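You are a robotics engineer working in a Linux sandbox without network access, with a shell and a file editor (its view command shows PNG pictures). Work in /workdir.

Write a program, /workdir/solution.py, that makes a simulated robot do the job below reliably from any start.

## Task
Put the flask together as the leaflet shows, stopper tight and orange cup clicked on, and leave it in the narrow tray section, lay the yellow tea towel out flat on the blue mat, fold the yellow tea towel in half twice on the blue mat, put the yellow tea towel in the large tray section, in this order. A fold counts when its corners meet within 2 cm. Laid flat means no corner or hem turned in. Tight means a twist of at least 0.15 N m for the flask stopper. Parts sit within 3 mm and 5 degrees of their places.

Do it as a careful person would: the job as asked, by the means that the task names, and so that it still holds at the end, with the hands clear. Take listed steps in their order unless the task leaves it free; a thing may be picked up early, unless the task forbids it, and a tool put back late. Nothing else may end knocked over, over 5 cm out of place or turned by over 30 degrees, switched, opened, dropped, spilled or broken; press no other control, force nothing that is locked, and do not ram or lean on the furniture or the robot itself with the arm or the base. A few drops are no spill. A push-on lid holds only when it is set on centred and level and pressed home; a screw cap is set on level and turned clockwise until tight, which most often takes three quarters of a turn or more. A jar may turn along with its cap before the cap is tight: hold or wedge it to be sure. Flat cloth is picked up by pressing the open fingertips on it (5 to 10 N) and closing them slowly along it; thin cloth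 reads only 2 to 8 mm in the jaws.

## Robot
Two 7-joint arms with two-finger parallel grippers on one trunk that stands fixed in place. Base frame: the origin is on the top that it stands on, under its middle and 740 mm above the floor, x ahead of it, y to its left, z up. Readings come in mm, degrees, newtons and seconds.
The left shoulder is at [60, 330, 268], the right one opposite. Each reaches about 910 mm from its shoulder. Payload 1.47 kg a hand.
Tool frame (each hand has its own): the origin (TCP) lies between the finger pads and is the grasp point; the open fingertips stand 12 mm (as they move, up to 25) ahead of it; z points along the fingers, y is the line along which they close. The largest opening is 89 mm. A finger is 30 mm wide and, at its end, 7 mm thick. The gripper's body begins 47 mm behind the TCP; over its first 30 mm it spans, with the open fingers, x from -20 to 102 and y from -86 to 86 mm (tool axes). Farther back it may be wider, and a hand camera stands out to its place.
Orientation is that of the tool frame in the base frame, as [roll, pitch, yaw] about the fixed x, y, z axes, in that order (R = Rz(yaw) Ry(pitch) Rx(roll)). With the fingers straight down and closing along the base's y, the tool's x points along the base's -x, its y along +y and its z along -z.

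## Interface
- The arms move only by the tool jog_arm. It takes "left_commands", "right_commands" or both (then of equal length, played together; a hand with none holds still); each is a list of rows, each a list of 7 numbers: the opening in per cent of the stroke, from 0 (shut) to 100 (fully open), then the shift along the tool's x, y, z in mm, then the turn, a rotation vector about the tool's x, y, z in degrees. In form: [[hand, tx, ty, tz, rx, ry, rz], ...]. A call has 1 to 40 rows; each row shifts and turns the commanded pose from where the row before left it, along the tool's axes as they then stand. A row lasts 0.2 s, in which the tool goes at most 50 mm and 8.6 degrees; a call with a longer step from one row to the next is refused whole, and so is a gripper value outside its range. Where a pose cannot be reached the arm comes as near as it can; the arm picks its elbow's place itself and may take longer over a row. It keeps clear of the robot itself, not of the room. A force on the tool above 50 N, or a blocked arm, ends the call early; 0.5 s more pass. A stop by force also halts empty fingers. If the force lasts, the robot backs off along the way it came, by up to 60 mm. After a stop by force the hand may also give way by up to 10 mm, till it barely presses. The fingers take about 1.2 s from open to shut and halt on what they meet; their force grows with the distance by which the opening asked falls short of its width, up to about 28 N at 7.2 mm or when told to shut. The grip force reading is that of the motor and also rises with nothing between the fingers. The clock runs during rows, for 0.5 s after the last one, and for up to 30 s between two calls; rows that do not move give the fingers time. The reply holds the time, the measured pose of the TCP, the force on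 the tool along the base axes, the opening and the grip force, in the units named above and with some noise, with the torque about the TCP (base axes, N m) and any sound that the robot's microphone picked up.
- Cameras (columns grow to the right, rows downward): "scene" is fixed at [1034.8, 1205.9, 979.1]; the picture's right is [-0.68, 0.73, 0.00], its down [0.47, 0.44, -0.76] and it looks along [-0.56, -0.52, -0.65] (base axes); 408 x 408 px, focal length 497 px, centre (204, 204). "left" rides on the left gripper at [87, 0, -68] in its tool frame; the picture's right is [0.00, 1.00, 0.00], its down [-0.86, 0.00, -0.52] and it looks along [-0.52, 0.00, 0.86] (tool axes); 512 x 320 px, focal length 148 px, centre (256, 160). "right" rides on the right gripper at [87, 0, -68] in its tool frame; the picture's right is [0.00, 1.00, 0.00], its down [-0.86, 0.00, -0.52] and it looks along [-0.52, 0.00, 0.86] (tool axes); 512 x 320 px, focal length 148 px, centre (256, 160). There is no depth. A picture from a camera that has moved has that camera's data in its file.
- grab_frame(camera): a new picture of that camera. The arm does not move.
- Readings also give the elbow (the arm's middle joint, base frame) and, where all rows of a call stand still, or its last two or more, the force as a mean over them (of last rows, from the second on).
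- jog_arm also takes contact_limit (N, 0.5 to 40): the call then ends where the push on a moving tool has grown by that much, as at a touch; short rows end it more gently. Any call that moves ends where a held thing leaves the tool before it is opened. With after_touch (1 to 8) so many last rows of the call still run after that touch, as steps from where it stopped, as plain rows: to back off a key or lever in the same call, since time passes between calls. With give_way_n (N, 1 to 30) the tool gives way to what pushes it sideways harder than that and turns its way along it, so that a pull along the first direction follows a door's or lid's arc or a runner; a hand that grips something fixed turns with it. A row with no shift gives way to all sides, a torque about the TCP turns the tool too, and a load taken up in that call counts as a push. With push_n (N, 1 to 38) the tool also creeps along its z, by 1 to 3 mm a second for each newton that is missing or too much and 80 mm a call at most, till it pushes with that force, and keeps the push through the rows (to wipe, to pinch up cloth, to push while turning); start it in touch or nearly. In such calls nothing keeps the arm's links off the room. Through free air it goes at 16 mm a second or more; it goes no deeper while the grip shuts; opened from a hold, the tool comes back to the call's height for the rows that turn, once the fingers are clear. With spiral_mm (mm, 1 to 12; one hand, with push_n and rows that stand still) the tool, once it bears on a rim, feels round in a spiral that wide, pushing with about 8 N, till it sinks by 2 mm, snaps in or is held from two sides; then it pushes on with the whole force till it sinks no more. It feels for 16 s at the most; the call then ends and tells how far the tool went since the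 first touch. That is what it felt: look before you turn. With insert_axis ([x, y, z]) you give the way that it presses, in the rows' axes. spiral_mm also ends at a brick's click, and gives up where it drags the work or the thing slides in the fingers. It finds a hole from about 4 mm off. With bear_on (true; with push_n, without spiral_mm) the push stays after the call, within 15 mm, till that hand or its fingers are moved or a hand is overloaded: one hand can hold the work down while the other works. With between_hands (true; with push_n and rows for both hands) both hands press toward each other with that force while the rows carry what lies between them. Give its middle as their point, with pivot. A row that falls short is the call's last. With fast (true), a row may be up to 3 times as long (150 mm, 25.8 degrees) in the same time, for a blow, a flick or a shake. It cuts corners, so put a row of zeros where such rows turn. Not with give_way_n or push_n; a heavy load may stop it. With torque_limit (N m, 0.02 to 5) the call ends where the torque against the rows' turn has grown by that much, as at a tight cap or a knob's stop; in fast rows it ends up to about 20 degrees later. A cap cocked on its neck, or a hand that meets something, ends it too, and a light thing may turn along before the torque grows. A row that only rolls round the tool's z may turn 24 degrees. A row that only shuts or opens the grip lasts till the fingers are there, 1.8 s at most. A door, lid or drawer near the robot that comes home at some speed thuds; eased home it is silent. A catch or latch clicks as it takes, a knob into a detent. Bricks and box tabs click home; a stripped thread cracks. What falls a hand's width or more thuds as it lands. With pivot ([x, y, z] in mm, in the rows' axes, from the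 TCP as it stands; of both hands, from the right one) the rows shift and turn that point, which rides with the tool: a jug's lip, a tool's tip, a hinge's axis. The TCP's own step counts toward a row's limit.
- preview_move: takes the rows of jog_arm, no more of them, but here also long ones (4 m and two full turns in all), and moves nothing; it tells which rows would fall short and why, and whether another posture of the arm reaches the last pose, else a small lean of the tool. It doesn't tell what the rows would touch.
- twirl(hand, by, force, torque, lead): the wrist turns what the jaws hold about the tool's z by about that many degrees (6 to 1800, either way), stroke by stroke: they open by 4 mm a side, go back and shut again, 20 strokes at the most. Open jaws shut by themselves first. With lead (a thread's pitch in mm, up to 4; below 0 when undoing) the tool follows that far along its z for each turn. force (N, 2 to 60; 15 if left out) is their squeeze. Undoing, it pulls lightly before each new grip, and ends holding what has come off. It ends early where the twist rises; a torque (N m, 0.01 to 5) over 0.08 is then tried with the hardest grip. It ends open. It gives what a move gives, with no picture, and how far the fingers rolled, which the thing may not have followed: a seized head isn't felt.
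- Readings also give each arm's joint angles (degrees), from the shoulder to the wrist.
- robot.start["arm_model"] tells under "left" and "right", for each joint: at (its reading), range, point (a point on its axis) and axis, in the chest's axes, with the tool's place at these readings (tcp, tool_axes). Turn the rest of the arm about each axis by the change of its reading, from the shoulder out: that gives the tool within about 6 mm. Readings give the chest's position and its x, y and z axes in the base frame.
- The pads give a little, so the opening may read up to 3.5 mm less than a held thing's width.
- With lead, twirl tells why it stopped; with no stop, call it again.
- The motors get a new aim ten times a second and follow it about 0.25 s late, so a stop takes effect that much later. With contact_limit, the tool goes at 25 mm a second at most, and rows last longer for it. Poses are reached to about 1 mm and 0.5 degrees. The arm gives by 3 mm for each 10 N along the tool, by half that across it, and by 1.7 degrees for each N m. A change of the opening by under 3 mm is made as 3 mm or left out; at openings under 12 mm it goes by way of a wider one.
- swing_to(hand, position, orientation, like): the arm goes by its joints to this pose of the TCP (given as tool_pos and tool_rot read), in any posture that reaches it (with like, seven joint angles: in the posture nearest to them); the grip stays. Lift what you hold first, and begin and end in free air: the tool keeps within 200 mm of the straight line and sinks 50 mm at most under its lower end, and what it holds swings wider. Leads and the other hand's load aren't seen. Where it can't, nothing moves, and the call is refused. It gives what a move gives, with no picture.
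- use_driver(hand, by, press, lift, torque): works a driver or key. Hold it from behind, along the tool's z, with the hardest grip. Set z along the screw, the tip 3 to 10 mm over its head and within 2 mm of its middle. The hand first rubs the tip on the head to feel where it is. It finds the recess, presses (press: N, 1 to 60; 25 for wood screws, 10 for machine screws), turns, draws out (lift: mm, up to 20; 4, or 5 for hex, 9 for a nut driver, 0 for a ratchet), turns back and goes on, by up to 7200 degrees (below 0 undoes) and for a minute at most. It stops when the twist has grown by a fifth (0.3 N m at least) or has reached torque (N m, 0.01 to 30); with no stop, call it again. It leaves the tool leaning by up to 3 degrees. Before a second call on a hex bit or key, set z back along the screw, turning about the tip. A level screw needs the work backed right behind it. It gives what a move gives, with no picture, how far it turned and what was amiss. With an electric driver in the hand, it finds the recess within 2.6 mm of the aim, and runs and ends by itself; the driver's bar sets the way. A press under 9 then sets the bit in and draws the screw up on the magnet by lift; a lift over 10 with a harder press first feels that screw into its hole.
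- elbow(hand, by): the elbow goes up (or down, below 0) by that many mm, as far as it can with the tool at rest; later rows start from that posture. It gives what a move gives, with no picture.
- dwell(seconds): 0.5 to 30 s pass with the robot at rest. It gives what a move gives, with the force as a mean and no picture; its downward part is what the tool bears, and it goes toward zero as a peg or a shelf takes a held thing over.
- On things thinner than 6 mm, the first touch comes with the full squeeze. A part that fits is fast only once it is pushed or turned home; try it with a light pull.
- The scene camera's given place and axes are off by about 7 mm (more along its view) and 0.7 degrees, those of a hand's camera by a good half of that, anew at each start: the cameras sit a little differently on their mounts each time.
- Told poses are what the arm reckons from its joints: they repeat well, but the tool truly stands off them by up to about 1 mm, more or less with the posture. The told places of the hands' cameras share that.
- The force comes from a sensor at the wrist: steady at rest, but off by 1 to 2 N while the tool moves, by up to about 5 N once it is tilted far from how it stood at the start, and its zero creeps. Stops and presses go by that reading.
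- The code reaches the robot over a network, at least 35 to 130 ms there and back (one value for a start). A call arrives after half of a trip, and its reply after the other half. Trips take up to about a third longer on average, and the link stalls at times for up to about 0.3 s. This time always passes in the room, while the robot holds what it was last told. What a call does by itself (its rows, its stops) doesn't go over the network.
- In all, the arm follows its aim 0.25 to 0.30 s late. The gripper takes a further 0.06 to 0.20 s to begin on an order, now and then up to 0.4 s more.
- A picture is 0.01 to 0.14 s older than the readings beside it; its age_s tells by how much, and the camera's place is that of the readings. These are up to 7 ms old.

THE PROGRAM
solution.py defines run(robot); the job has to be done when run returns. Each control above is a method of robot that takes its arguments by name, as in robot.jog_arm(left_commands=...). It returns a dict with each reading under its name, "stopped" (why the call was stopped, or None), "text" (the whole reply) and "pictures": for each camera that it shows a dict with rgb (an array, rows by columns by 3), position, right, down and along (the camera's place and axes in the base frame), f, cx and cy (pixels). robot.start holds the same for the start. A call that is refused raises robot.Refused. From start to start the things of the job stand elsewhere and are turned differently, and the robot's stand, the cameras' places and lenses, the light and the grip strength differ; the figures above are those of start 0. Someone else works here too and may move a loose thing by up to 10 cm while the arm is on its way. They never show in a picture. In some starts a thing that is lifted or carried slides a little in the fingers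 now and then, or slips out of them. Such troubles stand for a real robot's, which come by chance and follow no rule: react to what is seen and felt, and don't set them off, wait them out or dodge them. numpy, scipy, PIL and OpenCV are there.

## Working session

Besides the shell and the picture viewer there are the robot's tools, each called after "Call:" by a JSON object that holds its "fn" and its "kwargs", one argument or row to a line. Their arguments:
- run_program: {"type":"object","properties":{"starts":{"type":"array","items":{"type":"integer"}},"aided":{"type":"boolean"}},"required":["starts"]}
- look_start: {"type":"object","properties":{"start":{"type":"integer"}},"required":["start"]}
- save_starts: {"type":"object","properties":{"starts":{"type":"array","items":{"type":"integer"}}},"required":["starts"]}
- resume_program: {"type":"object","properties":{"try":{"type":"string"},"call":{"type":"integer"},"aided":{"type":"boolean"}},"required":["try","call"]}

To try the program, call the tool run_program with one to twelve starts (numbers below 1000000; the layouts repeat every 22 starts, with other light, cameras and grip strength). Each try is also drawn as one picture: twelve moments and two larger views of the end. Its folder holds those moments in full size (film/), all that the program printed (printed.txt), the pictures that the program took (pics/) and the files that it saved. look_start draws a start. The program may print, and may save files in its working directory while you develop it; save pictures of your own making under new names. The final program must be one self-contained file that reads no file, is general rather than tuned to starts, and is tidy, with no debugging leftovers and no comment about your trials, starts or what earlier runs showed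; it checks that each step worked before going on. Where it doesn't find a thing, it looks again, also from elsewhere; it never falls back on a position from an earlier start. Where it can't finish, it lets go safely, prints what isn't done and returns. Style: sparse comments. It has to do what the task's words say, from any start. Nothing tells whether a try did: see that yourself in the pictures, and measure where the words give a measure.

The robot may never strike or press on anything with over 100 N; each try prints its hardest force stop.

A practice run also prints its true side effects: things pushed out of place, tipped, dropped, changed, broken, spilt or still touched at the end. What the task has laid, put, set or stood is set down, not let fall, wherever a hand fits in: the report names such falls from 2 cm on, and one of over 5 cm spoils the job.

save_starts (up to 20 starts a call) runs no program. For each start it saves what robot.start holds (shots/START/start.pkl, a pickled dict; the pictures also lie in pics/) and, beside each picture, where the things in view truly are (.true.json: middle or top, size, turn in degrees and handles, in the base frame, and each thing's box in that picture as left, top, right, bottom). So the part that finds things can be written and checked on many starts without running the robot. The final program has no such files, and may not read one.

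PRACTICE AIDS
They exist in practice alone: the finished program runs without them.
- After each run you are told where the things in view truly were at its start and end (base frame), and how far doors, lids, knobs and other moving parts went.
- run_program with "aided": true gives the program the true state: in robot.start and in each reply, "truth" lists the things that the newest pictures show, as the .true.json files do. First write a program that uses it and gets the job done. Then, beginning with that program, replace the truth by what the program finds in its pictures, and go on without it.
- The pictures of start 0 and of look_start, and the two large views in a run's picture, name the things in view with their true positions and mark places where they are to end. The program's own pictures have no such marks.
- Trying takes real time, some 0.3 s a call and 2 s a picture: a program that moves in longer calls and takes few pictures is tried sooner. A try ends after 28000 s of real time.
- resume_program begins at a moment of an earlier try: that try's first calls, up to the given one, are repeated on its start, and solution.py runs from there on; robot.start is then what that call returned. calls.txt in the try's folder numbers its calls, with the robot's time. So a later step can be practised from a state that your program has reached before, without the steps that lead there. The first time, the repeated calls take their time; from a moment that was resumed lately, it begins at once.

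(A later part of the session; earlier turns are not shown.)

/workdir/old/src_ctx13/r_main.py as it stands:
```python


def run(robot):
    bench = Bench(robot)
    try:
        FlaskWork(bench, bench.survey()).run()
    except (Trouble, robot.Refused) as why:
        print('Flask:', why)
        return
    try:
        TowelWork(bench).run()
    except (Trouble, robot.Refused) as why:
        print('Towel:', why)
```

View /workdir/viz/m.png

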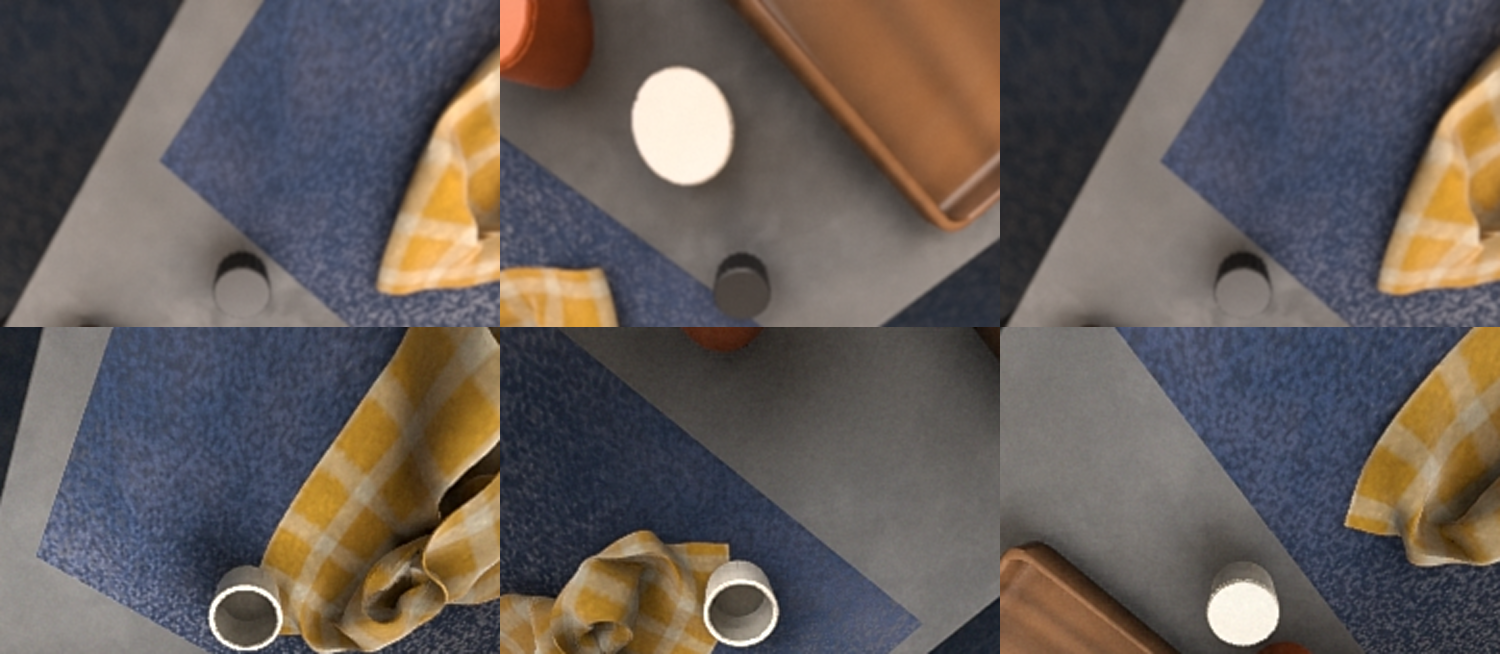

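```bash
cd /workdir; wc -l src/*; cat src/h_towel.py
```

```text
   63 src/a_head.py
  235 src/b_motion.py
  212 src/c_view.py
  140 src/d_things.py
  162 src/e_cloth.py
   76 src/f_bench.py
  250 src/g_flask.py
  509 src/h_towel.py
   13 src/r_main.py
   20 src/x1.py
   11 src/x2.py
   47 src/x3.py
   42 src/x4.py
   69 src/x5.py
   45 src/x6.py
   89 src/z_dev.py
 1983 total


# ---------------------------------------------------------------- the towel

SIDE = {LEFT: 1, RIGHT: -1}
TWISTS = range(-90, 91, 15)
STRIP = TOWEL / (2, 1)
ROUNDS = 10
PATIENCE = 3600     # seconds after which nothing new is begun


class Grasp(NamedTuple):
    pose: tuple
    opening: float
    shut: tuple = None      # the pose that the hand goes to while it shuts


class TowelWork:
    """Spreads, folds and stows the towel."""

    def __init__(self, bench):
        self.bench, self.arms, self.mat = bench, bench.arms, bench.mat
        self.middle = self.mat.centre[1] + 8
        self.far = self.mat.corner((1, 0))[0]
        self.on_mat = self.mat.outside(TABLE.xy) < -15
        self.slack = 7.0        # how far a flat towel may measure off
        self.tried = None       # the hem that was last lifted without opening the towel

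    def see(self, pos, z=3, hand=LEFT):
        """The towel's silhouette from a place, or failing that from others."""
        for shift in (0, 0, 0), (0, 200, 60), (0, -200, 120):
            try:
                self.arms.travel(hand, np.add(pos, shift, dtype=float), down(0), over=130)
                shape = Heap(self.bench.look(hand), self.mat, z)
                tw()
                log('box', shape.box.centre.round(), shape.box.size.round(), round(shape.box.yaw), round(shape.area / TOWEL.prod(), 3))
                return shape
            except Trouble:
                continue
        raise Trouble('the towel is not in sight')

    def overview(self):
        return self.see((345, self.middle, 330))

    def measure(self, box, corners, z):
        """The flat or folded towel, seen from above corners of its box."""
        views = []
        for signs in corners:
            x, y = box.corner(signs) - (80, 20 * signs[1])
            self.arms.travel(LEFT, np.array([max(x, 150), y, 210]), down(0), over=130)
            views.append(self.bench.look(LEFT))
        sheet = Sheet(views, box, z)
        tw(); describe(sheet)
        return sheet

    def holds(self, *hands):
        return all(0.5 < self.arms.width(h) < 28 for h in hands)

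    def pinch(self, grasps, force=7, rows=3):
        """Press the open fingertips on the cloth and shut them along it."""
        arms = self.arms
        for hand, grasp in grasps.items():
            arms.grip[hand] = arms.percent(grasp.opening)
        arms.move({h: [(g.pose[0] + UP * 20, g.pose[1])] for h, g in grasps.items()}, hold=3)
        arms.move({h: [(g.pose[0] - UP * (fingers(0) - fingers(g.opening)), None)] for h, g in grasps.items()},
                  step=5, contact_limit=4)
        arms.jog({h: arms.still(h, 5) for h in grasps}, push_n=force)
        shutting = {}
        for hand, grasp in grasps.items():
            (p0, r0), (p1, r1) = grasp.pose, grasp.shut or grasp.pose
            row = np.r_[r0.T @ (p1 - p0) * (1, 1, 0), rotvec(r0.T @ r1)] / rows
            shutting[hand] = [[g, *row] for g in np.linspace(arms.grip[hand], 7, rows + 1)[1:]] + [[0] * 7]
            arms.grip[hand] = 0.0
        arms.jog(shutting, push_n=force)
        arms.shift(grasps, UP * 25, step=15, hold=2)
        log('pinch', [(h, arms.tips(h).round(), arms.width(h), near_corner(arms.tips(h)[:2])) for h in grasps])
        for hand in grasps:
            if not 1.4 < arms.width(hand) < 28:     # a mere fringe would not last
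                arms.set_grip({hand: 44})

    def take(self, spots):
        """Pinch up the top layer; spots gives each hand a (point, way to go deeper in, yaw)."""
        for extra in (0, 8, 16):
            try:
                grasps = {h: Grasp(self.arms.reach(h, at(xy + extra * inward, 6), yaw, TWISTS, over=130), 44 + extra)
                          for h, (xy, inward, yaw) in spots.items() if not (extra and self.holds(h))}
                for hand, grasp in grasps.items():
                    self.arms.travel(hand, grasp.pose[0] + UP * 70, grasp.pose[1], over=130)
            except Trouble:
                break
            self.pinch(grasps)
            if self.holds(*spots):
                return True
        self.put_down()
        return False

    def take_corners(self, shape, corners):
        """Take two corners, with the fingers closing across the line between them."""
        line = heading(corners[LEFT] - corners[RIGHT])
        inward = {h: shape.inward(xy) for h, xy in corners.items()}
        return self.take({h: (xy + 28 * inward[h], inward[h], line) for h, xy in corners.items()})

    def take_tip(self, hand, shape, tip, depth=28):
        """Take one corner, so that it will point away from the other hand."""
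        inward = shape.inward(tip)
        spot = tip + depth * inward
        if spot[0] > self.far + 25:
            on_table = shape.cells[shape.cells[:, 0] < self.far]
            spot = min(on_table, key=lambda xy: dist(xy, spot), default=shape.centre)
        return self.take({hand: (spot, inward, heading(-SIDE[hand] * inward))})

    def release(self, hands, away=(0, 0), opening=40):
        self.arms.set_grip(dict.fromkeys(hands, opening))
        self.arms.shift(hands, at(away, 12), UP * 85, step=30)
        if RIGHT in hands:
            self.bench.park()

    def put_down(self):
        """Lower the shut hands, let go and take the right hand out of the way."""
        arms = self.arms
        shut = [h for h in BOTH if arms.grip[h] == 0]
        if shut:
            arms.move({h: [(at(np.minimum(arms.pos(h)[:2], (self.far, np.inf)), 60), None)] for h in shut}, 10,
                      contact_limit=6)
            self.release(shut)
        self.bench.park()

    def lead(self, marks, span, middle=None, step=30, **options):
        """Lead both hands, a span apart across the table, through marks of (x, height)."""
        middle = self.middle if middle is None else middle
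        self.arms.move({h: [self.arms.reach(h, (x, middle + side * span / 2, z), 90) for x, z in marks]
                        for h, side in SIDE.items()}, step, **options)
        for hand in BOTH:
            self.arms.tidy(hand)

    def span(self):
        return dist(self.arms.tips(LEFT)[:2], self.arms.tips(RIGHT)[:2])

    def stretch(self, x, most, middle=None):
        """Lift both held corners and draw them apart until the cloth is taut; gives the span."""
        arms = self.arms
        span = min(self.span(), most) - 15
        arms.shift(BOTH, UP * 70)
        self.lead([(x, 300)], span, middle, hold=1)
        arms.move({h: [(arms.aim[h][0] + (0, side * (most - span) / 2, 0), None)] for h, side in SIDE.items()},
                  step=3.5, contact_limit=2)
        log('span', span, self.span(), arms.state['stopped'] is not None, arms.width(LEFT), arms.width(RIGHT))
        return self.span() - 4

    def shake(self, hands, stroke=70):
        """Swing the hanging towel so that clinging flaps fall open."""
        arms = self.arms
        rows = {h: [[0, 0, s * stroke * np.sign(arms.rot(h)[0, 1]), 0, 0, 0, 0]
                    for s in (0.5, 0, -1, 0, 1, 0, -1, 0, 1, 0, -0.5, 0, 0, 0, 0)] for h in hands}
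        arms.jog(rows, {h: arms.aim[h] for h in hands}, fast=True)
        log('note shake', [arms.width(h) for h in hands])

    def lay(self, way, shake=False):
        """Hang the towel from its held hem and lay it down, going away from the robot (1) or toward it (-1)."""
        arms = self.arms
        span = self.stretch(self.far - 67 - 90 * (way > 0), 415)
        if shake:
            self.shake(BOTH)
        if way > 0:
            marks = [(-320, 300), (-316, 245), (-200, 170), (-70, 70), (-20, 25), (2, 14)]
        else:
            marks = [(73, 300), (73, 200), (-17, 130), (-167, 50), (-247, 30), (-300, 30)]
        self.lead([(self.far + marks[0][0], marks[0][1])], span, hold=3)
        self.lead([(self.far + x, z) for x, z in marks[1:]], span, step=25)
        if way < 0:
            arms.set_grip(dict.fromkeys(BOTH, 40))
            for x, y in (-278, -6), (-345, 22):
                poses = {h: arms.reach(h, (self.far + x, self.middle + side * (span / 2 + y), 8), 90)
                         for h, side in SIDE.items()}
                arms.move({h: [(p + UP * 15 * abs(r[2, 0]), r)] for h, (p, r) in poses.items()}, 10)
        self.release(BOTH, (10 * way, 0))

    def string_out(self):
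        """Hang the towel from the left hand and draw it out across the mat."""
        arms = self.arms
        start, end = np.array([self.far, self.middle - 280]), np.array([self.far - 260, self.middle + 280])
        yaw = heading(end - start)
        arms.shift([LEFT], UP * 80)
        x, y, z = arms.tips(LEFT)
        if x > self.far - 40 and z < 150:       # lifted here, it could slip off the table
            arms.swing(LEFT, *arms.reach(LEFT, (self.far - 160, np.clip(y, 250, 420), z), yaw))
        arms.swing(LEFT, *arms.reach(LEFT, (self.far - 140, np.clip(y, 250, 420), 555), yaw))
        self.shake([LEFT])
        if not self.holds(LEFT):
            return False
        arms.move({LEFT: [arms.reach(LEFT, at(start, 545), yaw)]}, 25, hold=5)
        marks = [(0.08, 490), (0.3, 375), (0.65, 130), (0.8, 60), (1, 24)]
        arms.move({LEFT: [arms.reach(LEFT, at(start + (end - start) * s, z), yaw) for s, z in marks]}, 35)
        return self.holds(LEFT)

    def take_diagonal(self, shape):
        """The end that trails behind a dragged cloth is a corner, and opposite a dragged corner."""
        spot = shape.farthest(shape.centre)
        for attempt in range(6):
            if not (self.take_tip(LEFT, shape, spot) and self.string_out()):
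                self.put_down()
                shape = self.overview()
                spot = shape.farthest(spot)
                continue
            head = self.arms.tips(LEFT)[:2]
            shape = self.see((360, self.middle - 150, 300), hand=RIGHT)
            tail = shape.farthest(head)
            log('length', dist(head, tail), near_corner(head), near_corner(tail))
            if dist(head, tail) > 455 and tail[0] < self.far + 25 and tail[1] < 285:
                return self.take_tip(RIGHT, shape, tail) and self.holds(LEFT)
            self.bench.park()
            self.release([LEFT])
            flaps = [c for c in shape.corners() if min(dist(c, head), dist(c, tail)) > 150]
            spot = tail
            if attempt % 3 == 2:    # layers that are always caught together never come apart
                spot = flaps[0] if flaps else shape.inner_spot(unit(tail - head), self.on_mat)
        return False

    def take_long_hem(self):
        """Lay down the held diagonal, so that the other corners trail, and take both ends of a long hem."""
        span = self.stretch(self.far, 505, self.middle + 20)
        marks = [(13, 250), (-47, 210), (-187, 65), (-242, 16)]
        self.lead([(self.far + x, z) for x, z in marks], span, self.middle + 20)
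        self.release(BOTH)
        shape = self.overview()
        left, right = shape.extreme((-0.5, 1)), shape.extreme((-0.5, -1))
        flaps = [c for c in shape.corners() if self.far - 140 < c[0] < self.far + 35]
        hems = [(LEFT, left, c) for c in flaps] + [(RIGHT, c, right) for c in flaps]
        hems = [(end, a, b) for end, a, b in hems if 360 < dist(a, b) < 465 and b[1] < 290]
        # the two halves overlap, and only the upper one's hem comes free when it is lifted
        on_top = [shape.runs_along((left + right) / 2 + (70, 0), heading(a - b)) - 0.35 * (end == self.tried)
                  for end, a, b in hems]
        log('flaps', [(c, round(dist(c, left)), round(dist(c, right)), near_corner(c)) for c in flaps], on_top)
        if max(on_top, default=-1) < -0.1:
            self.tried = None
            return False
        self.tried, *ends = hems[np.argmax(on_top)]
        return self.take_corners(shape, dict(zip(BOTH, ends)))

    def unfold(self, shape):
        """Lift the towel by its top layer alone, from the mat or out of the tray, and string it out."""
        tray, toward = self.bench.tray, (1, 1)
        if tray.outside(shape.outline).min() < 15:
            shape, toward = self.see(at(tray.world((LARGE_AT, -80)), 300), 15), (1, -1)
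        free = (tray.outside(TABLE.xy) > 35) | (large_section(tray).outside(TABLE.xy) < -35)
        free &= ~TABLE.within(tray.world((NARROW_AT, 0)), 140) & (TABLE.xy[..., 0] < self.far)
        spot = shape.inner_spot(toward, free)
        log('note unfold', spot)
        if self.take({LEFT: (spot, np.zeros(2), 0)}):
            self.arms.rise(LEFT, 220)
            self.string_out()
            self.release([LEFT])

    def iron(self, start, end, z):
        """Pass the shut fingertips just over the cloth, which runs out its waves and curls."""
        arms = self.arms
        yaw = wrap(heading(end - start), 180) + 90
        poses = [arms.reach(LEFT, at(xy, z), yaw - 180 * (yaw > 90 + arms.outward(LEFT, end))) for xy in (start, end)]
        (first, rot), (last, end_rot) = [(pos + UP * 15 * abs(rot[2, 0]), rot) for pos, rot in poses]
        arms.travel(LEFT, first + UP * 45, rot, over=105)
        arms.set_grip({LEFT: 0})
        arms.move({LEFT: [(first, rot), (last, end_rot), (last + UP * 50, end_rot)]}, 14)
        arms.set_grip({LEFT: 44})

    def drag(self, shifts, depth):
        """Press the open fingertips down on the cloth and slide it along."""
        arms = self.arms
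        count = int(max(np.linalg.norm(shift) for shift in shifts.values()) / 6) + 3
        rows = {h: [[arms.grip[h], *(arms.rot(h).T @ at(shift, 0) / count), 0, 0, 0]] * count + arms.still(h, 2)
                for h, shift in shifts.items()}
        arms.move({h: [(arms.aim[h][0] - UP * depth, None)] for h in shifts}, step=5, contact_limit=4)
        arms.jog({h: arms.still(h, 4) for h in shifts}, push_n=6)
        arms.jog(rows, push_n=6)
        arms.shift(shifts, UP * 90, step=30)

    def tug(self, box):
        """Drag the towel into place by its far hem, which rolls out a near hem that is tucked under."""
        log('note tug')
        sideways, shifts = np.clip(self.middle - box.corner((1, 0))[1], -60, 60), {}
        for hand, side in SIDE.items():
            pos, rot = self.arms.reach(hand, at(box.world((box.size / 2 - (48, 45)) * (1, side)), 6), 90)
            self.arms.travel(hand, pos + UP * 40, rot, over=130)
            shifts[hand] = np.clip(self.far - 4 - box.corner((1, side))[0], 10, 120), sideways + 4 * side
        self.drag(shifts, 48)
        self.bench.park()

    def smooth(self, box):
        """Draw out tucked hems and press out curled corners; gives the towel if it then lies flat on the mat."""
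        self.tug(box)
        for attempt in range(3):
            sheet = self.measure(self.overview().box, [(1, 1), (-1, 1), (-1, -1), (1, -1)], 3)
            astray = self.mat.outside(sheet.outline).max() > 8
            if sheet.is_flat(self.slack) and not astray:
                return sheet
            curled = [c for c in CORNERS if sheet.gap(c) > 5]
            if attempt == 2 or not (curled or astray):
                break
            for c in curled:
                log('note curl', c, attempt)
                if attempt:
                    self.iron(sheet.square_corner(c) - 48 * np.array(c), sheet.square_corner(c) + 13 * np.array(c), 7.5)
                else:
                    corner, yaw = sheet.square_corner(c), wrap(heading(c), 180) + 90
                    self.press_out(corner, unit(c), yaw - 180 * (yaw > 90 + self.arms.outward(LEFT, corner)), 1)
                    self.arms.set_grip({LEFT: 44})
            if astray:
                self.tug(sheet.box)
        self.slack = min(self.slack + 1.5, 13)
        return None

    def spread(self):
        """Lay the towel out flat; the hem that trails comes out smooth, so the two long hems take turns."""
        way, in_a_row = 1, 0
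        for count in range(40):
            if self.arms.state['t'] > PATIENCE:
                break
            self.put_down()
            shape = self.overview()
            if way < 0 and shape.looks_like(TOWEL):
                flat = self.smooth(shape.box)
                if flat:
                    log('FLAT')
                    return flat
                shape = self.overview()
            nearly = shape.area > 0.7 * TOWEL.prod() and abs(shape.box.yaw) < 25
            folded = count == 0 and shape.area > 0.88 * shape.box.size.prod() and not nearly
            if folded or self.bench.tray.outside(shape.outline).min() < 15:
                self.unfold(shape)
                continue
            if nearly and shape.box.size[1] > (370 if in_a_row < 2 else 430) and in_a_row < 6:
                way, in_a_row, self.tried = -way, in_a_row + 1, None
                held = self.take_corners(shape, {h: shape.corner((way, side)) for h, side in SIDE.items()})
            else:
                way, in_a_row = 1, 0
                held = self.take_diagonal(shape) and self.take_long_hem()
            if held:
                log('LAY', way)
                self.lay(way, shake=in_a_row == 0)
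        raise Trouble('the towel could not be laid out flat')

    def fold_lengthwise(self, flat):
        """Lift the towel by its middle line, let the halves hang together, and draw it back over the table's edge."""
        log('STAGE fold1')
        hems = {h: (flat.square_corner((1, side)), flat.square_corner((-1, side))) for h, side in SIDE.items()}
        ends = {h: far + unit(near - far) * STRIP[0] for h, (far, near) in hems.items()}
        along, centre = unit(ends[LEFT] - ends[RIGHT]), (ends[LEFT] + ends[RIGHT]) / 2
        if not self.take({h: (ends[h] - 18 * side * along, -side * along, heading(along)) for h, side in SIDE.items()}):
            return None
        span = self.span()
        self.lead([(centre[0], 160)], span, centre[1], step=25, hold=2)
        if not self.holds(*BOTH):
            return None
        self.lead([(self.far + 73, 160)], span + 4, step=25, hold=10)
        self.lead([(self.far + x, z) for x, z in [(73, 90), (-17, 55), (-119, 20), (-162, 8)]], span + 4, step=20)
        self.release(BOTH, (-15, 0), opening=30)
        shape = self.overview()
        if not shape.looks_like(STRIP):
            return None
        strip = self.measure(shape.box, [(1, 1), (1, -1)], 5)
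        return strip if strip.is_strip() else None

    def lift_edge(self, edge, outward, bites, lean, widths):
        """One finger stands a bite in from the edge while the other sweeps the layers up; gives the bite, or None.

        A hold of the wrong width, or one that leaves a layer lying, is laid back and taken anew.
        """
        beyond = min(14, -self.mat.outside(edge) - 11)      # a pressed finger would jam on the mat's rim
        if beyond < 4:
            return None
        arms, rot = self.arms, down(heading(outward) + 90, -lean, heading(outward))
        for attempt, bite in enumerate(bites, 1):
            start, shut = [tips_at(at(edge + outward * (opening / 2 - bite), 8), rot) for opening in (bite + beyond, 6)]
            arms.travel(LEFT, start[0] + UP * 50, rot, over=110)
            self.pinch({LEFT: Grasp(start, bite + beyond, shut)}, 8, rows=6)
            if widths[0] < arms.width(LEFT) < widths[1] or attempt == len(bites):
                if self.draw(edge, -outward, [(bite + 45, 95)]):
                    lying = towel_mask(self.bench.look(LEFT), self.mat) & TABLE.within(edge - 12 * outward, 26)
                    log('note lying', lying.sum()); tw()
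                    if lying.sum() < 20 or attempt == len(bites):
                        return bite
                arms.go(LEFT, shut[0] + UP * 20, rot, step=20)
            arms.grip[LEFT] = arms.percent(bite + beyond)
            arms.go(LEFT, start[0] - UP * 3, rot, step=7, hold=2)
            arms.shift([LEFT], UP * 50, step=20)
        return None

    def draw(self, origin, way, marks, step=25, twist=0):
        """Lead the left hand, closing along a line, through marks of (distance along it, height)."""
        rot = down(heading(way) - 90 + twist)
        self.arms.move({LEFT: [tips_at(at(origin + way * along, z), rot) for along, z in marks]}, step, hold=1)
        return self.holds(LEFT)

    def press_out(self, end, along, yaw, floor):
        """One finger pins the layers down while the other sweeps their waves out to a point."""
        arms, openings = self.arms, np.linspace(0, 76, 7)
        pin = at(end - 74 * along, floor + 6)
        pos, rot = tips_at(pin, turn(1.5 * np.cross(at(along, 0), UP)) @ arms.reach(LEFT, pin, yaw)[1])
        arms.travel(LEFT, pos + UP * 50, rot, over=110)
        arms.set_grip({LEFT: 0})
        arms.go(LEFT, pos + UP * 15)
        arms.feel(LEFT, pos[2] - 8, 4)
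        arms.push(LEFT, 7)
        log('note pinned', arms.tips(LEFT).round(1), arms.force(LEFT))
        rows = [[arms.percent(b), *(rot.T @ at(along * (b - a) / 2, fingers(b) - fingers(a))), 0, 0, 0]
                for a, b in zip(openings, openings[1:])]
        arms.grip[LEFT] = rows[-1][0]
        arms.jog({LEFT: rows + arms.still(LEFT, 2)}, push_n=7)
        arms.shift([LEFT], UP * 50, step=20)

    def examine(self, corner, along, across, floor):
        """Look down on the folded towel's open corner."""
        self.arms.travel(LEFT, at(corner - 70 * along - 107 * across, 170), down(heading(across)), over=170)
        view = self.bench.look(LEFT)
        packet = Sheet([view], Heap(view, self.mat, floor + 7).box, floor + 7)
        tw(); describe(packet)
        return packet

    def settle(self, corner, along, across, floor):
        """Smooth the folded towel's open end; gives the towel once its corners lie together."""
        for strokes in [(0, 20)], [(30, 112), (0, 112)], [(0, 20)]:
            for back, inset in strokes:
                self.press_out(corner - back * along - inset * across, along, heading(across), floor)
            packet = self.examine(corner, along, across, floor)
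            if packet.is_packet(corner, self.slack):
                return packet
            if np.abs(np.sort(packet.box.size) - TOWEL / 2).max() > 45:
                break
        return None

    def fold_across(self, strip):
        """Lay the strip's right end on its left end, open corner on open corner."""
        log('STAGE fold2')
        (across, along), inset = strip.box.axes, 38
        goal, near, far = (strip.square_corner(signs) for signs in [(1, 1), (-1, -1), (1, -1)])
        bite = self.lift_edge(far + unit(near - far) * inset, -along, (46, 58, 64), 5, (2.6, 8.35))
        if not bite:
            return None
        line = goal - across * inset
        if not self.draw(line, along, [(-230, 170), (-130, 110), (-24 - bite, 55)]):
            return None
        self.draw(line, along, [(9 - bite, 16)], 20)
        self.arms.set_grip({LEFT: 36})
        self.draw(line, along, [(24 - bite, 20), (22, 20), (32, 50), (10, 100)], 12)
        self.examine(goal, along, across, 1)  # dev
        return self.settle(goal, along, across, 1)

    def stow(self, packet):
        """Hang the folded towel from its open end, which keeps the corners together, and lay it in the tray."""
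        log('STAGE stow')
        self.bench.check_tray()
        (across, along), bite, inset = packet.box.axes, 68, 58
        packet = self.examine(packet.box.corner((1, 1)), along, across, 1)
        across, along = packet.box.axes
        edge = packet.box.corner((1, 1)) - inset * across
        if not (self.lift_edge(edge, along, [bite] * 3, 6, (4.6, 9.3))
                and self.draw(edge, -along, [(150, 170), (150, 235)], twist=-14)):
            return False
        self.lay_over_rim(self.bench.tray.world((175, inset - 76)), 212 - bite)
        return self.draw_in()

    def lay_over_rim(self, rim, hanging):
        """Lay the hanging towel in the tray and open the leaning hand, so that the held end falls over the rim."""
        arms, along, yaw = self.arms, self.bench.tray.axes[0], self.bench.tray.yaw

        def pose(distance, z, lean=0, opening=0):
            rot = down(yaw + 90, lean, yaw)
            return at(rim + along * distance, TRAY_FLOOR + z) + rot @ (0, opening / 2, -fingers(opening)), rot

        arms.move({LEFT: [pose(-136, 229)]}, 30, hold=1)
        arms.move({LEFT: [pose(-144, hanging + 30)]}, 15, hold=1)
        marks = [(-148, hanging + 6), (-116, hanging - 18), (-54, 76, 12.5), (-19, 48, 25), (0, 38, 25)]
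        arms.move({LEFT: [pose(*mark) for mark in marks]}, 16, hold=1)
        self.bench.look(LEFT); log('note before', arms.width(LEFT)); tw()  # dev
        arms.grip[LEFT] = arms.percent(50)
        arms.move({LEFT: [pose(0, 38, 25, 50)]}, 5, hold=2)
        arms.move({LEFT: [pose(30, z, 25, 50) for z in (38, 90)]}, 10)

    def draw_in(self):
        """Drag the towel back over the rim by its fold, which combs its layers out straight."""
        arms, tray = self.arms, self.bench.tray
        corner, along, across = tray.world((145, -76)), tray.axes[0], -tray.axes[1]
        packet = self.see(at(tray.world((90, 0)), 200), 13)
        for _ in range(2):
            fold, side = np.percentile(tray.local(packet.outline)[:, 0], 10), tray.local(packet.centre)[1]
            log('note fold', fold, side)
            if not (-95 < fold < 70 and abs(side) < 45):
                return False
            arms.travel(LEFT, at(tray.world((max(fold + 45, -25), side)), 65), down(tray.yaw), over=110)
            arms.set_grip({LEFT: 70})
            self.drag({LEFT: (-72 - fold, -side) @ tray.axes}, 45)
            self.examine(corner, along, across, TRAY_FLOOR)  # dev
            packet = self.settle(corner, along, across, TRAY_FLOOR)
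            if packet is None or large_section(tray).outside(packet.outline).max() < 4:
                return packet is not None
        return False

    def run(self):
        for _ in range(ROUNDS):
            why = 'its corners do not stay together'
            try:
                log('STAGE spread')
                strip = self.fold_lengthwise(self.spread())
                packet = strip and self.fold_across(strip)
                if packet and self.stow(packet):
                    return
            except (Trouble, self.arms.robot.Refused) as trouble:
                why = str(trouble)
                log('note refused', why)
        raise Trouble(why)
```

```bash
cd /workdir; cat src/g_flask.py; cat src/r_main.py 2>/dev/null || cat r_main.py
```

```text
# ---------------------------------------------------------------- the flask

HOLD_HEADING, HOLD_HEIGHT = 100.0, 65.0
WORK_YAW = HOLD_HEADING - 180
CLEAR = 235         # TCP height at which an empty hand passes over the flask


class FlaskWork:
    """The left hand builds the flask on a free spot while the right hand holds its body."""

    def __init__(self, bench, views):
        self.bench, self.arms = bench, bench.arms
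        self.places = find_parts(views, PARTS)
        self.loose = list(PARTS)
        self.spot = self.neck = None
        self.foot = 0.0
        self.in_hand = np.zeros(3)
        self.towel = TABLE.xy[towel_mask(views[-1], bench.mat)]

    def free_spot(self):
        things = np.vstack([self.towel[::7], *self.places.values()])
        low = self.bench.mat.corner((0, -1))[1]

        def room(xy):
            hand = xy - np.outer(np.arange(0, 200, 20), direction(HOLD_HEADING))
            return min(np.linalg.norm(things[:, None] - hand, axis=2).min(), 120) - 0.2 * dist(xy, (435, low + 140))

        return max((np.array([x, y]) for x in (420, 435, 470) for y in np.arange(low + 90, 300, 15)), key=room)

    def inspect(self, part, near, top):
        """Two pictures half a turn apart give a top's middle in line with the tool; None if it is not there."""
        arms, found = self.arms, []
        outward = arms.outward(LEFT, near)
        now = wrap(heading(arms.rot(LEFT)[:, 0]) - arms.outward(LEFT, arms.pos(LEFT)))
        if arms.width(LEFT) < 60:
            arms.set_grip({LEFT: 89})
        for side in (90, -90) if now > 0 else (-90, 90):
            arms.travel(LEFT, at(near, top + 90), down(outward + side), over=CLEAR)
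            found.append(find_top(self.bench.look(LEFT), part, near, top))
            if found[-1] is None:
                return None
        tr(part)
        return np.mean(found, axis=0) if dist(*found) < 12 else None

    def locate(self, part):
        for attempt in range(4):
            if part in self.places:
                xy = self.inspect(part, self.places[part], part.height)
                if xy is not None:
                    self.places[part] = xy
                    return xy
            views = self.bench.tour(LEFT, LEFT_VIEWS, shift=(25 * attempt, -30 * attempt, 0))
            self.places = find_parts(views, self.loose, [] if self.neck is None else [(self.neck, 45)])
            for other in self.loose: tr(other)
        raise Trouble(f'the {part.name} was not found')

    def grasp_yaw(self, part, xy, opening, failed):
        """The turn of the hand that leaves its fingers most room."""
        def room(yaw):
            tips = np.array([xy + direction(yaw + 90) * side * (opening / 2 + out) + direction(yaw) * along
                             for side in (-1, 1) for out in (0, 12) for along in (-15, 0, 15)])
            gaps = [np.linalg.norm(tips - place, axis=1).min() - other.width / 2
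                    for other, place in self.places.items() if other is not part]
            shunned = any(abs(yaw - other) < 35 for other in failed)
            return min(14, self.bench.tray.outside(tips).min(), *gaps) - 0.02 * abs(yaw) - 50 * shunned
        return 0 if part is BODY else max(range(-70, 101, 10), key=room)

    def holds(self, part):
        return abs(self.arms.width(LEFT) - part.width + 1) < 4

    def grasp(self, part, top, yaw, opening):
        arms = self.arms
        arms.swing(LEFT, at(top, top[2] + 40), down(yaw))
        arms.set_grip({LEFT: opening})
        if arms.feel(LEFT, top[2] - part.depth + fingers(part.width), 4):
            arms.shift([LEFT], UP * 3)
        if top[2] - arms.pos(LEFT)[2] + fingers(part.width) > part.depth / 2:
            arms.set_grip({LEFT: 0})
            if self.holds(part):
                self.in_hand = arms.rot(LEFT).T @ (top - arms.pos(LEFT)) * (1, 0, 1)
                return True
            arms.set_grip({LEFT: opening})
        log('grasp failed', part.name)
        arms.rise(LEFT, top[2] + 90)
        return False

    def pick(self, part):
        opening, yaws = min(part.width + 24, 89), []
        for _ in range(5):
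            xy = self.locate(part)
            yaws.append(self.grasp_yaw(part, xy, opening, yaws))
            if self.grasp(part, at(xy, part.height), yaws[-1], opening):
                return
        raise Trouble(f'the {part.name} could not be gripped')

    def carry(self, part, top, yaw):
        """Bring the held part's top to a place, just clear of the other things; tell whether it is still held."""
        arms, rot = self.arms, down(yaw)
        goal = top - rot @ self.in_hand
        low = 66 + part.height + self.in_hand[2]
        turning = goal[:2] + direction(HOLD_HEADING) * (165 if goal[2] > low else 0)
        arms.rise(LEFT, low)
        for pos in at(turning, low), at(turning, goal[2]), goal:
            if self.holds(part):
                arms.go(LEFT, pos, rot, step=28, around=True, hold=1)
                arms.tidy(LEFT)
        if not self.holds(part): log('slipped', part.name, arms.pos(LEFT))
        return self.holds(part)

    def top_held(self):
        return self.arms.pos(LEFT)[2] - self.in_hand[2]

    def let_go(self, part):
        self.arms.set_grip({LEFT: min(part.width + 20, 89)})
        self.arms.shift([LEFT], UP * (45 - self.in_hand[2]), step=25)

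    def stand(self, part, xy, floor, yaw):
        """Carry the held part to a place and stand it there."""
        if not self.carry(part, at(xy, floor + part.height + 40), yaw):
            return False
        self.arms.feel(LEFT, floor + part.height + self.in_hand[2] - 6, 4)
        log('stand', part.name, self.top_held() - part.height - floor)
        held = self.holds(part)
        self.let_go(part)
        return held

    def hold_pose(self, back, z):
        along = at(direction(HOLD_HEADING), 0)
        return at(self.spot, z) - along * back, frame(along, UP)

    def set_up(self):
        """Stand the body on a free spot and take it in the right hand."""
        arms = self.arms
        self.spot = self.free_spot()
        self.foot = 1.0 if self.bench.mat.outside(self.spot) < 25 else 0.0
        for _ in range(4):
            self.pick(BODY)
            if self.stand(BODY, self.spot, self.foot, WORK_YAW):
                self.places[BODY] = self.spot
                if dist(self.locate(BODY), self.spot) < 20:
                    break
        else:
            raise Trouble('the flask body could not be stood on a free spot')
        self.spot = self.places.pop(BODY)
        self.loose.remove(BODY)
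        arms.swing(RIGHT, *self.hold_pose(200, 210))
        arms.go(RIGHT, *self.hold_pose(75, HOLD_HEIGHT), step=30)
        arms.go(RIGHT, *self.hold_pose(6, HOLD_HEIGHT), step=5, contact_limit=5)
        arms.set_grip({RIGHT: 0})
        if abs(arms.width(RIGHT) - BODY.width) > 5:
            raise Trouble('the right hand missed the flask')
        self.neck = self.inspect(BODY, self.spot, self.foot + BODY.height)
        if self.neck is None:
            raise Trouble('the neck of the flask was not found')

    def set_on(self, part, stack):
        """Fetch a part and lower it onto the flask, whose top is at `stack`."""
        arms = self.arms
        for _ in range(4):
            self.pick(part)
            if self.carry(part, at(self.neck, self.foot + stack + part.height + 14), WORK_YAW):
                break
        else:
            raise Trouble(f'the {part.name} keeps slipping away')
        goal = self.foot + part.set_on
        arms.feel(LEFT, goal + self.in_hand[2] - (0 if part is STRAINER else 4), 8, step=3)
        log('set on', part.name, self.top_held() - goal)
        for _ in range(2):
            if self.top_held() > goal + 5:
                arms.push(LEFT, 9, spiral_mm=4)
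                log('set on spiral', part.name, self.top_held() - goal)

    def press(self, part, force):
        """Press on the flask's top with the shut fingertips; tell whether the part is home."""
        arms = self.arms
        arms.go(LEFT, at(self.neck, self.foot + part.set_on + 45))
        arms.set_grip({LEFT: 0})
        arms.feel(LEFT, self.foot + part.home + 18, 2)
        if force:
            arms.push(LEFT, force)
        top = arms.tips(LEFT)[2] - self.foot
        log('press', part.name, top, top - part.home)
        arms.shift([LEFT], UP * 35)
        return abs(top - part.home) < 2.5

    def screw(self):
        """Turn the held stopper until it is tight."""
        arms = self.arms
        arms.push(LEFT, 8)
        for _ in range(3):
            arms.call('twirl', {LEFT: None}, hand=LEFT, by=1000, force=28, torque=0.3, lead=3)
            log('twirl', arms.state['stopped'])
            if 'torque asked for' in arms.state['text']:
                return
        raise Trouble('the stopper does not come tight')

    def fit(self, part, stack):
        self.set_on(part, stack)
        if part is STOPPER:
            self.screw()
        if part is ORANGE_CUP:
            self.arms.push(LEFT, 14)
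        self.let_go(part)
        if not self.press(part, 26 if part is ORANGE_CUP else 0):
            raise Trouble(f'the {part.name} does not sit in its place')
        self.loose.remove(part)
        self.places.pop(part, None)

    def free_right_hand(self):
        self.arms.set_grip({RIGHT: 89})
        self.arms.move({RIGHT: [self.hold_pose(75, HOLD_HEIGHT), self.hold_pose(200, 210)]}, step=30)
        self.arms.swing(RIGHT, *PARK)

    def find_flask(self, *guesses):
        """Find the standing flask at one of some (place, floor), or else anywhere on the table."""
        for xy, floor in guesses:
            self.neck, self.foot = self.inspect(FLASK, xy, floor + FLASK.height), floor
            if self.neck is not None:
                return
        self.loose, self.places = [FLASK], {}
        self.neck, self.foot = self.locate(FLASK), 0.0

    def stow(self):
        arms, bench = self.arms, self.bench
        bench.check_tray()
        for attempt in range(4):
            place = bench.tray.world((NARROW_AT, 45))
            arms.set_grip({LEFT: 82})
            arms.travel(LEFT, at(self.neck, CLEAR + 30), down(WORK_YAW), over=CLEAR + 30)
            held = self.grasp(FLASK, at(self.neck, self.foot + FLASK.height), WORK_YAW, 82)
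            if attempt == 0:
                self.free_right_hand()
            stood = held and self.stand(FLASK, place, TRAY_FLOOR, 0)
            self.find_flask(*[(place, TRAY_FLOOR), (self.neck, self.foot)][::1 if stood else -1])
            if not (stood and self.press(ORANGE_CUP, 0)) and not self.press(ORANGE_CUP, 20):
                raise Trouble('the orange cup has come off its seat')
            for part in PARTS: tr(part)
            if self.foot == TRAY_FLOOR and dist(self.neck, place) < 15:
                return
        raise Trouble('the flask does not stand in the narrow section')

    def run(self):
        self.set_up()
        stack = BODY.height
        for part in STRAINER, STOPPER, WHITE_CUP, ORANGE_CUP:
            self.fit(part, stack)
            stack = part.home
        self.stow()


def run(robot):
    bench = Bench(robot)
    undone = 'the flask is not together and in the tray, and the towel is not laid out, folded and stowed'
    try:
        FlaskWork(bench, bench.survey()).run()
        undone = 'the towel is not folded and in the tray'
        TowelWork(bench).run()
    except (Trouble, robot.Refused) as why:
        print(f'Not finished: {undone} ({why}).')
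        with suppress(robot.Refused):
            bench.let_go()
```

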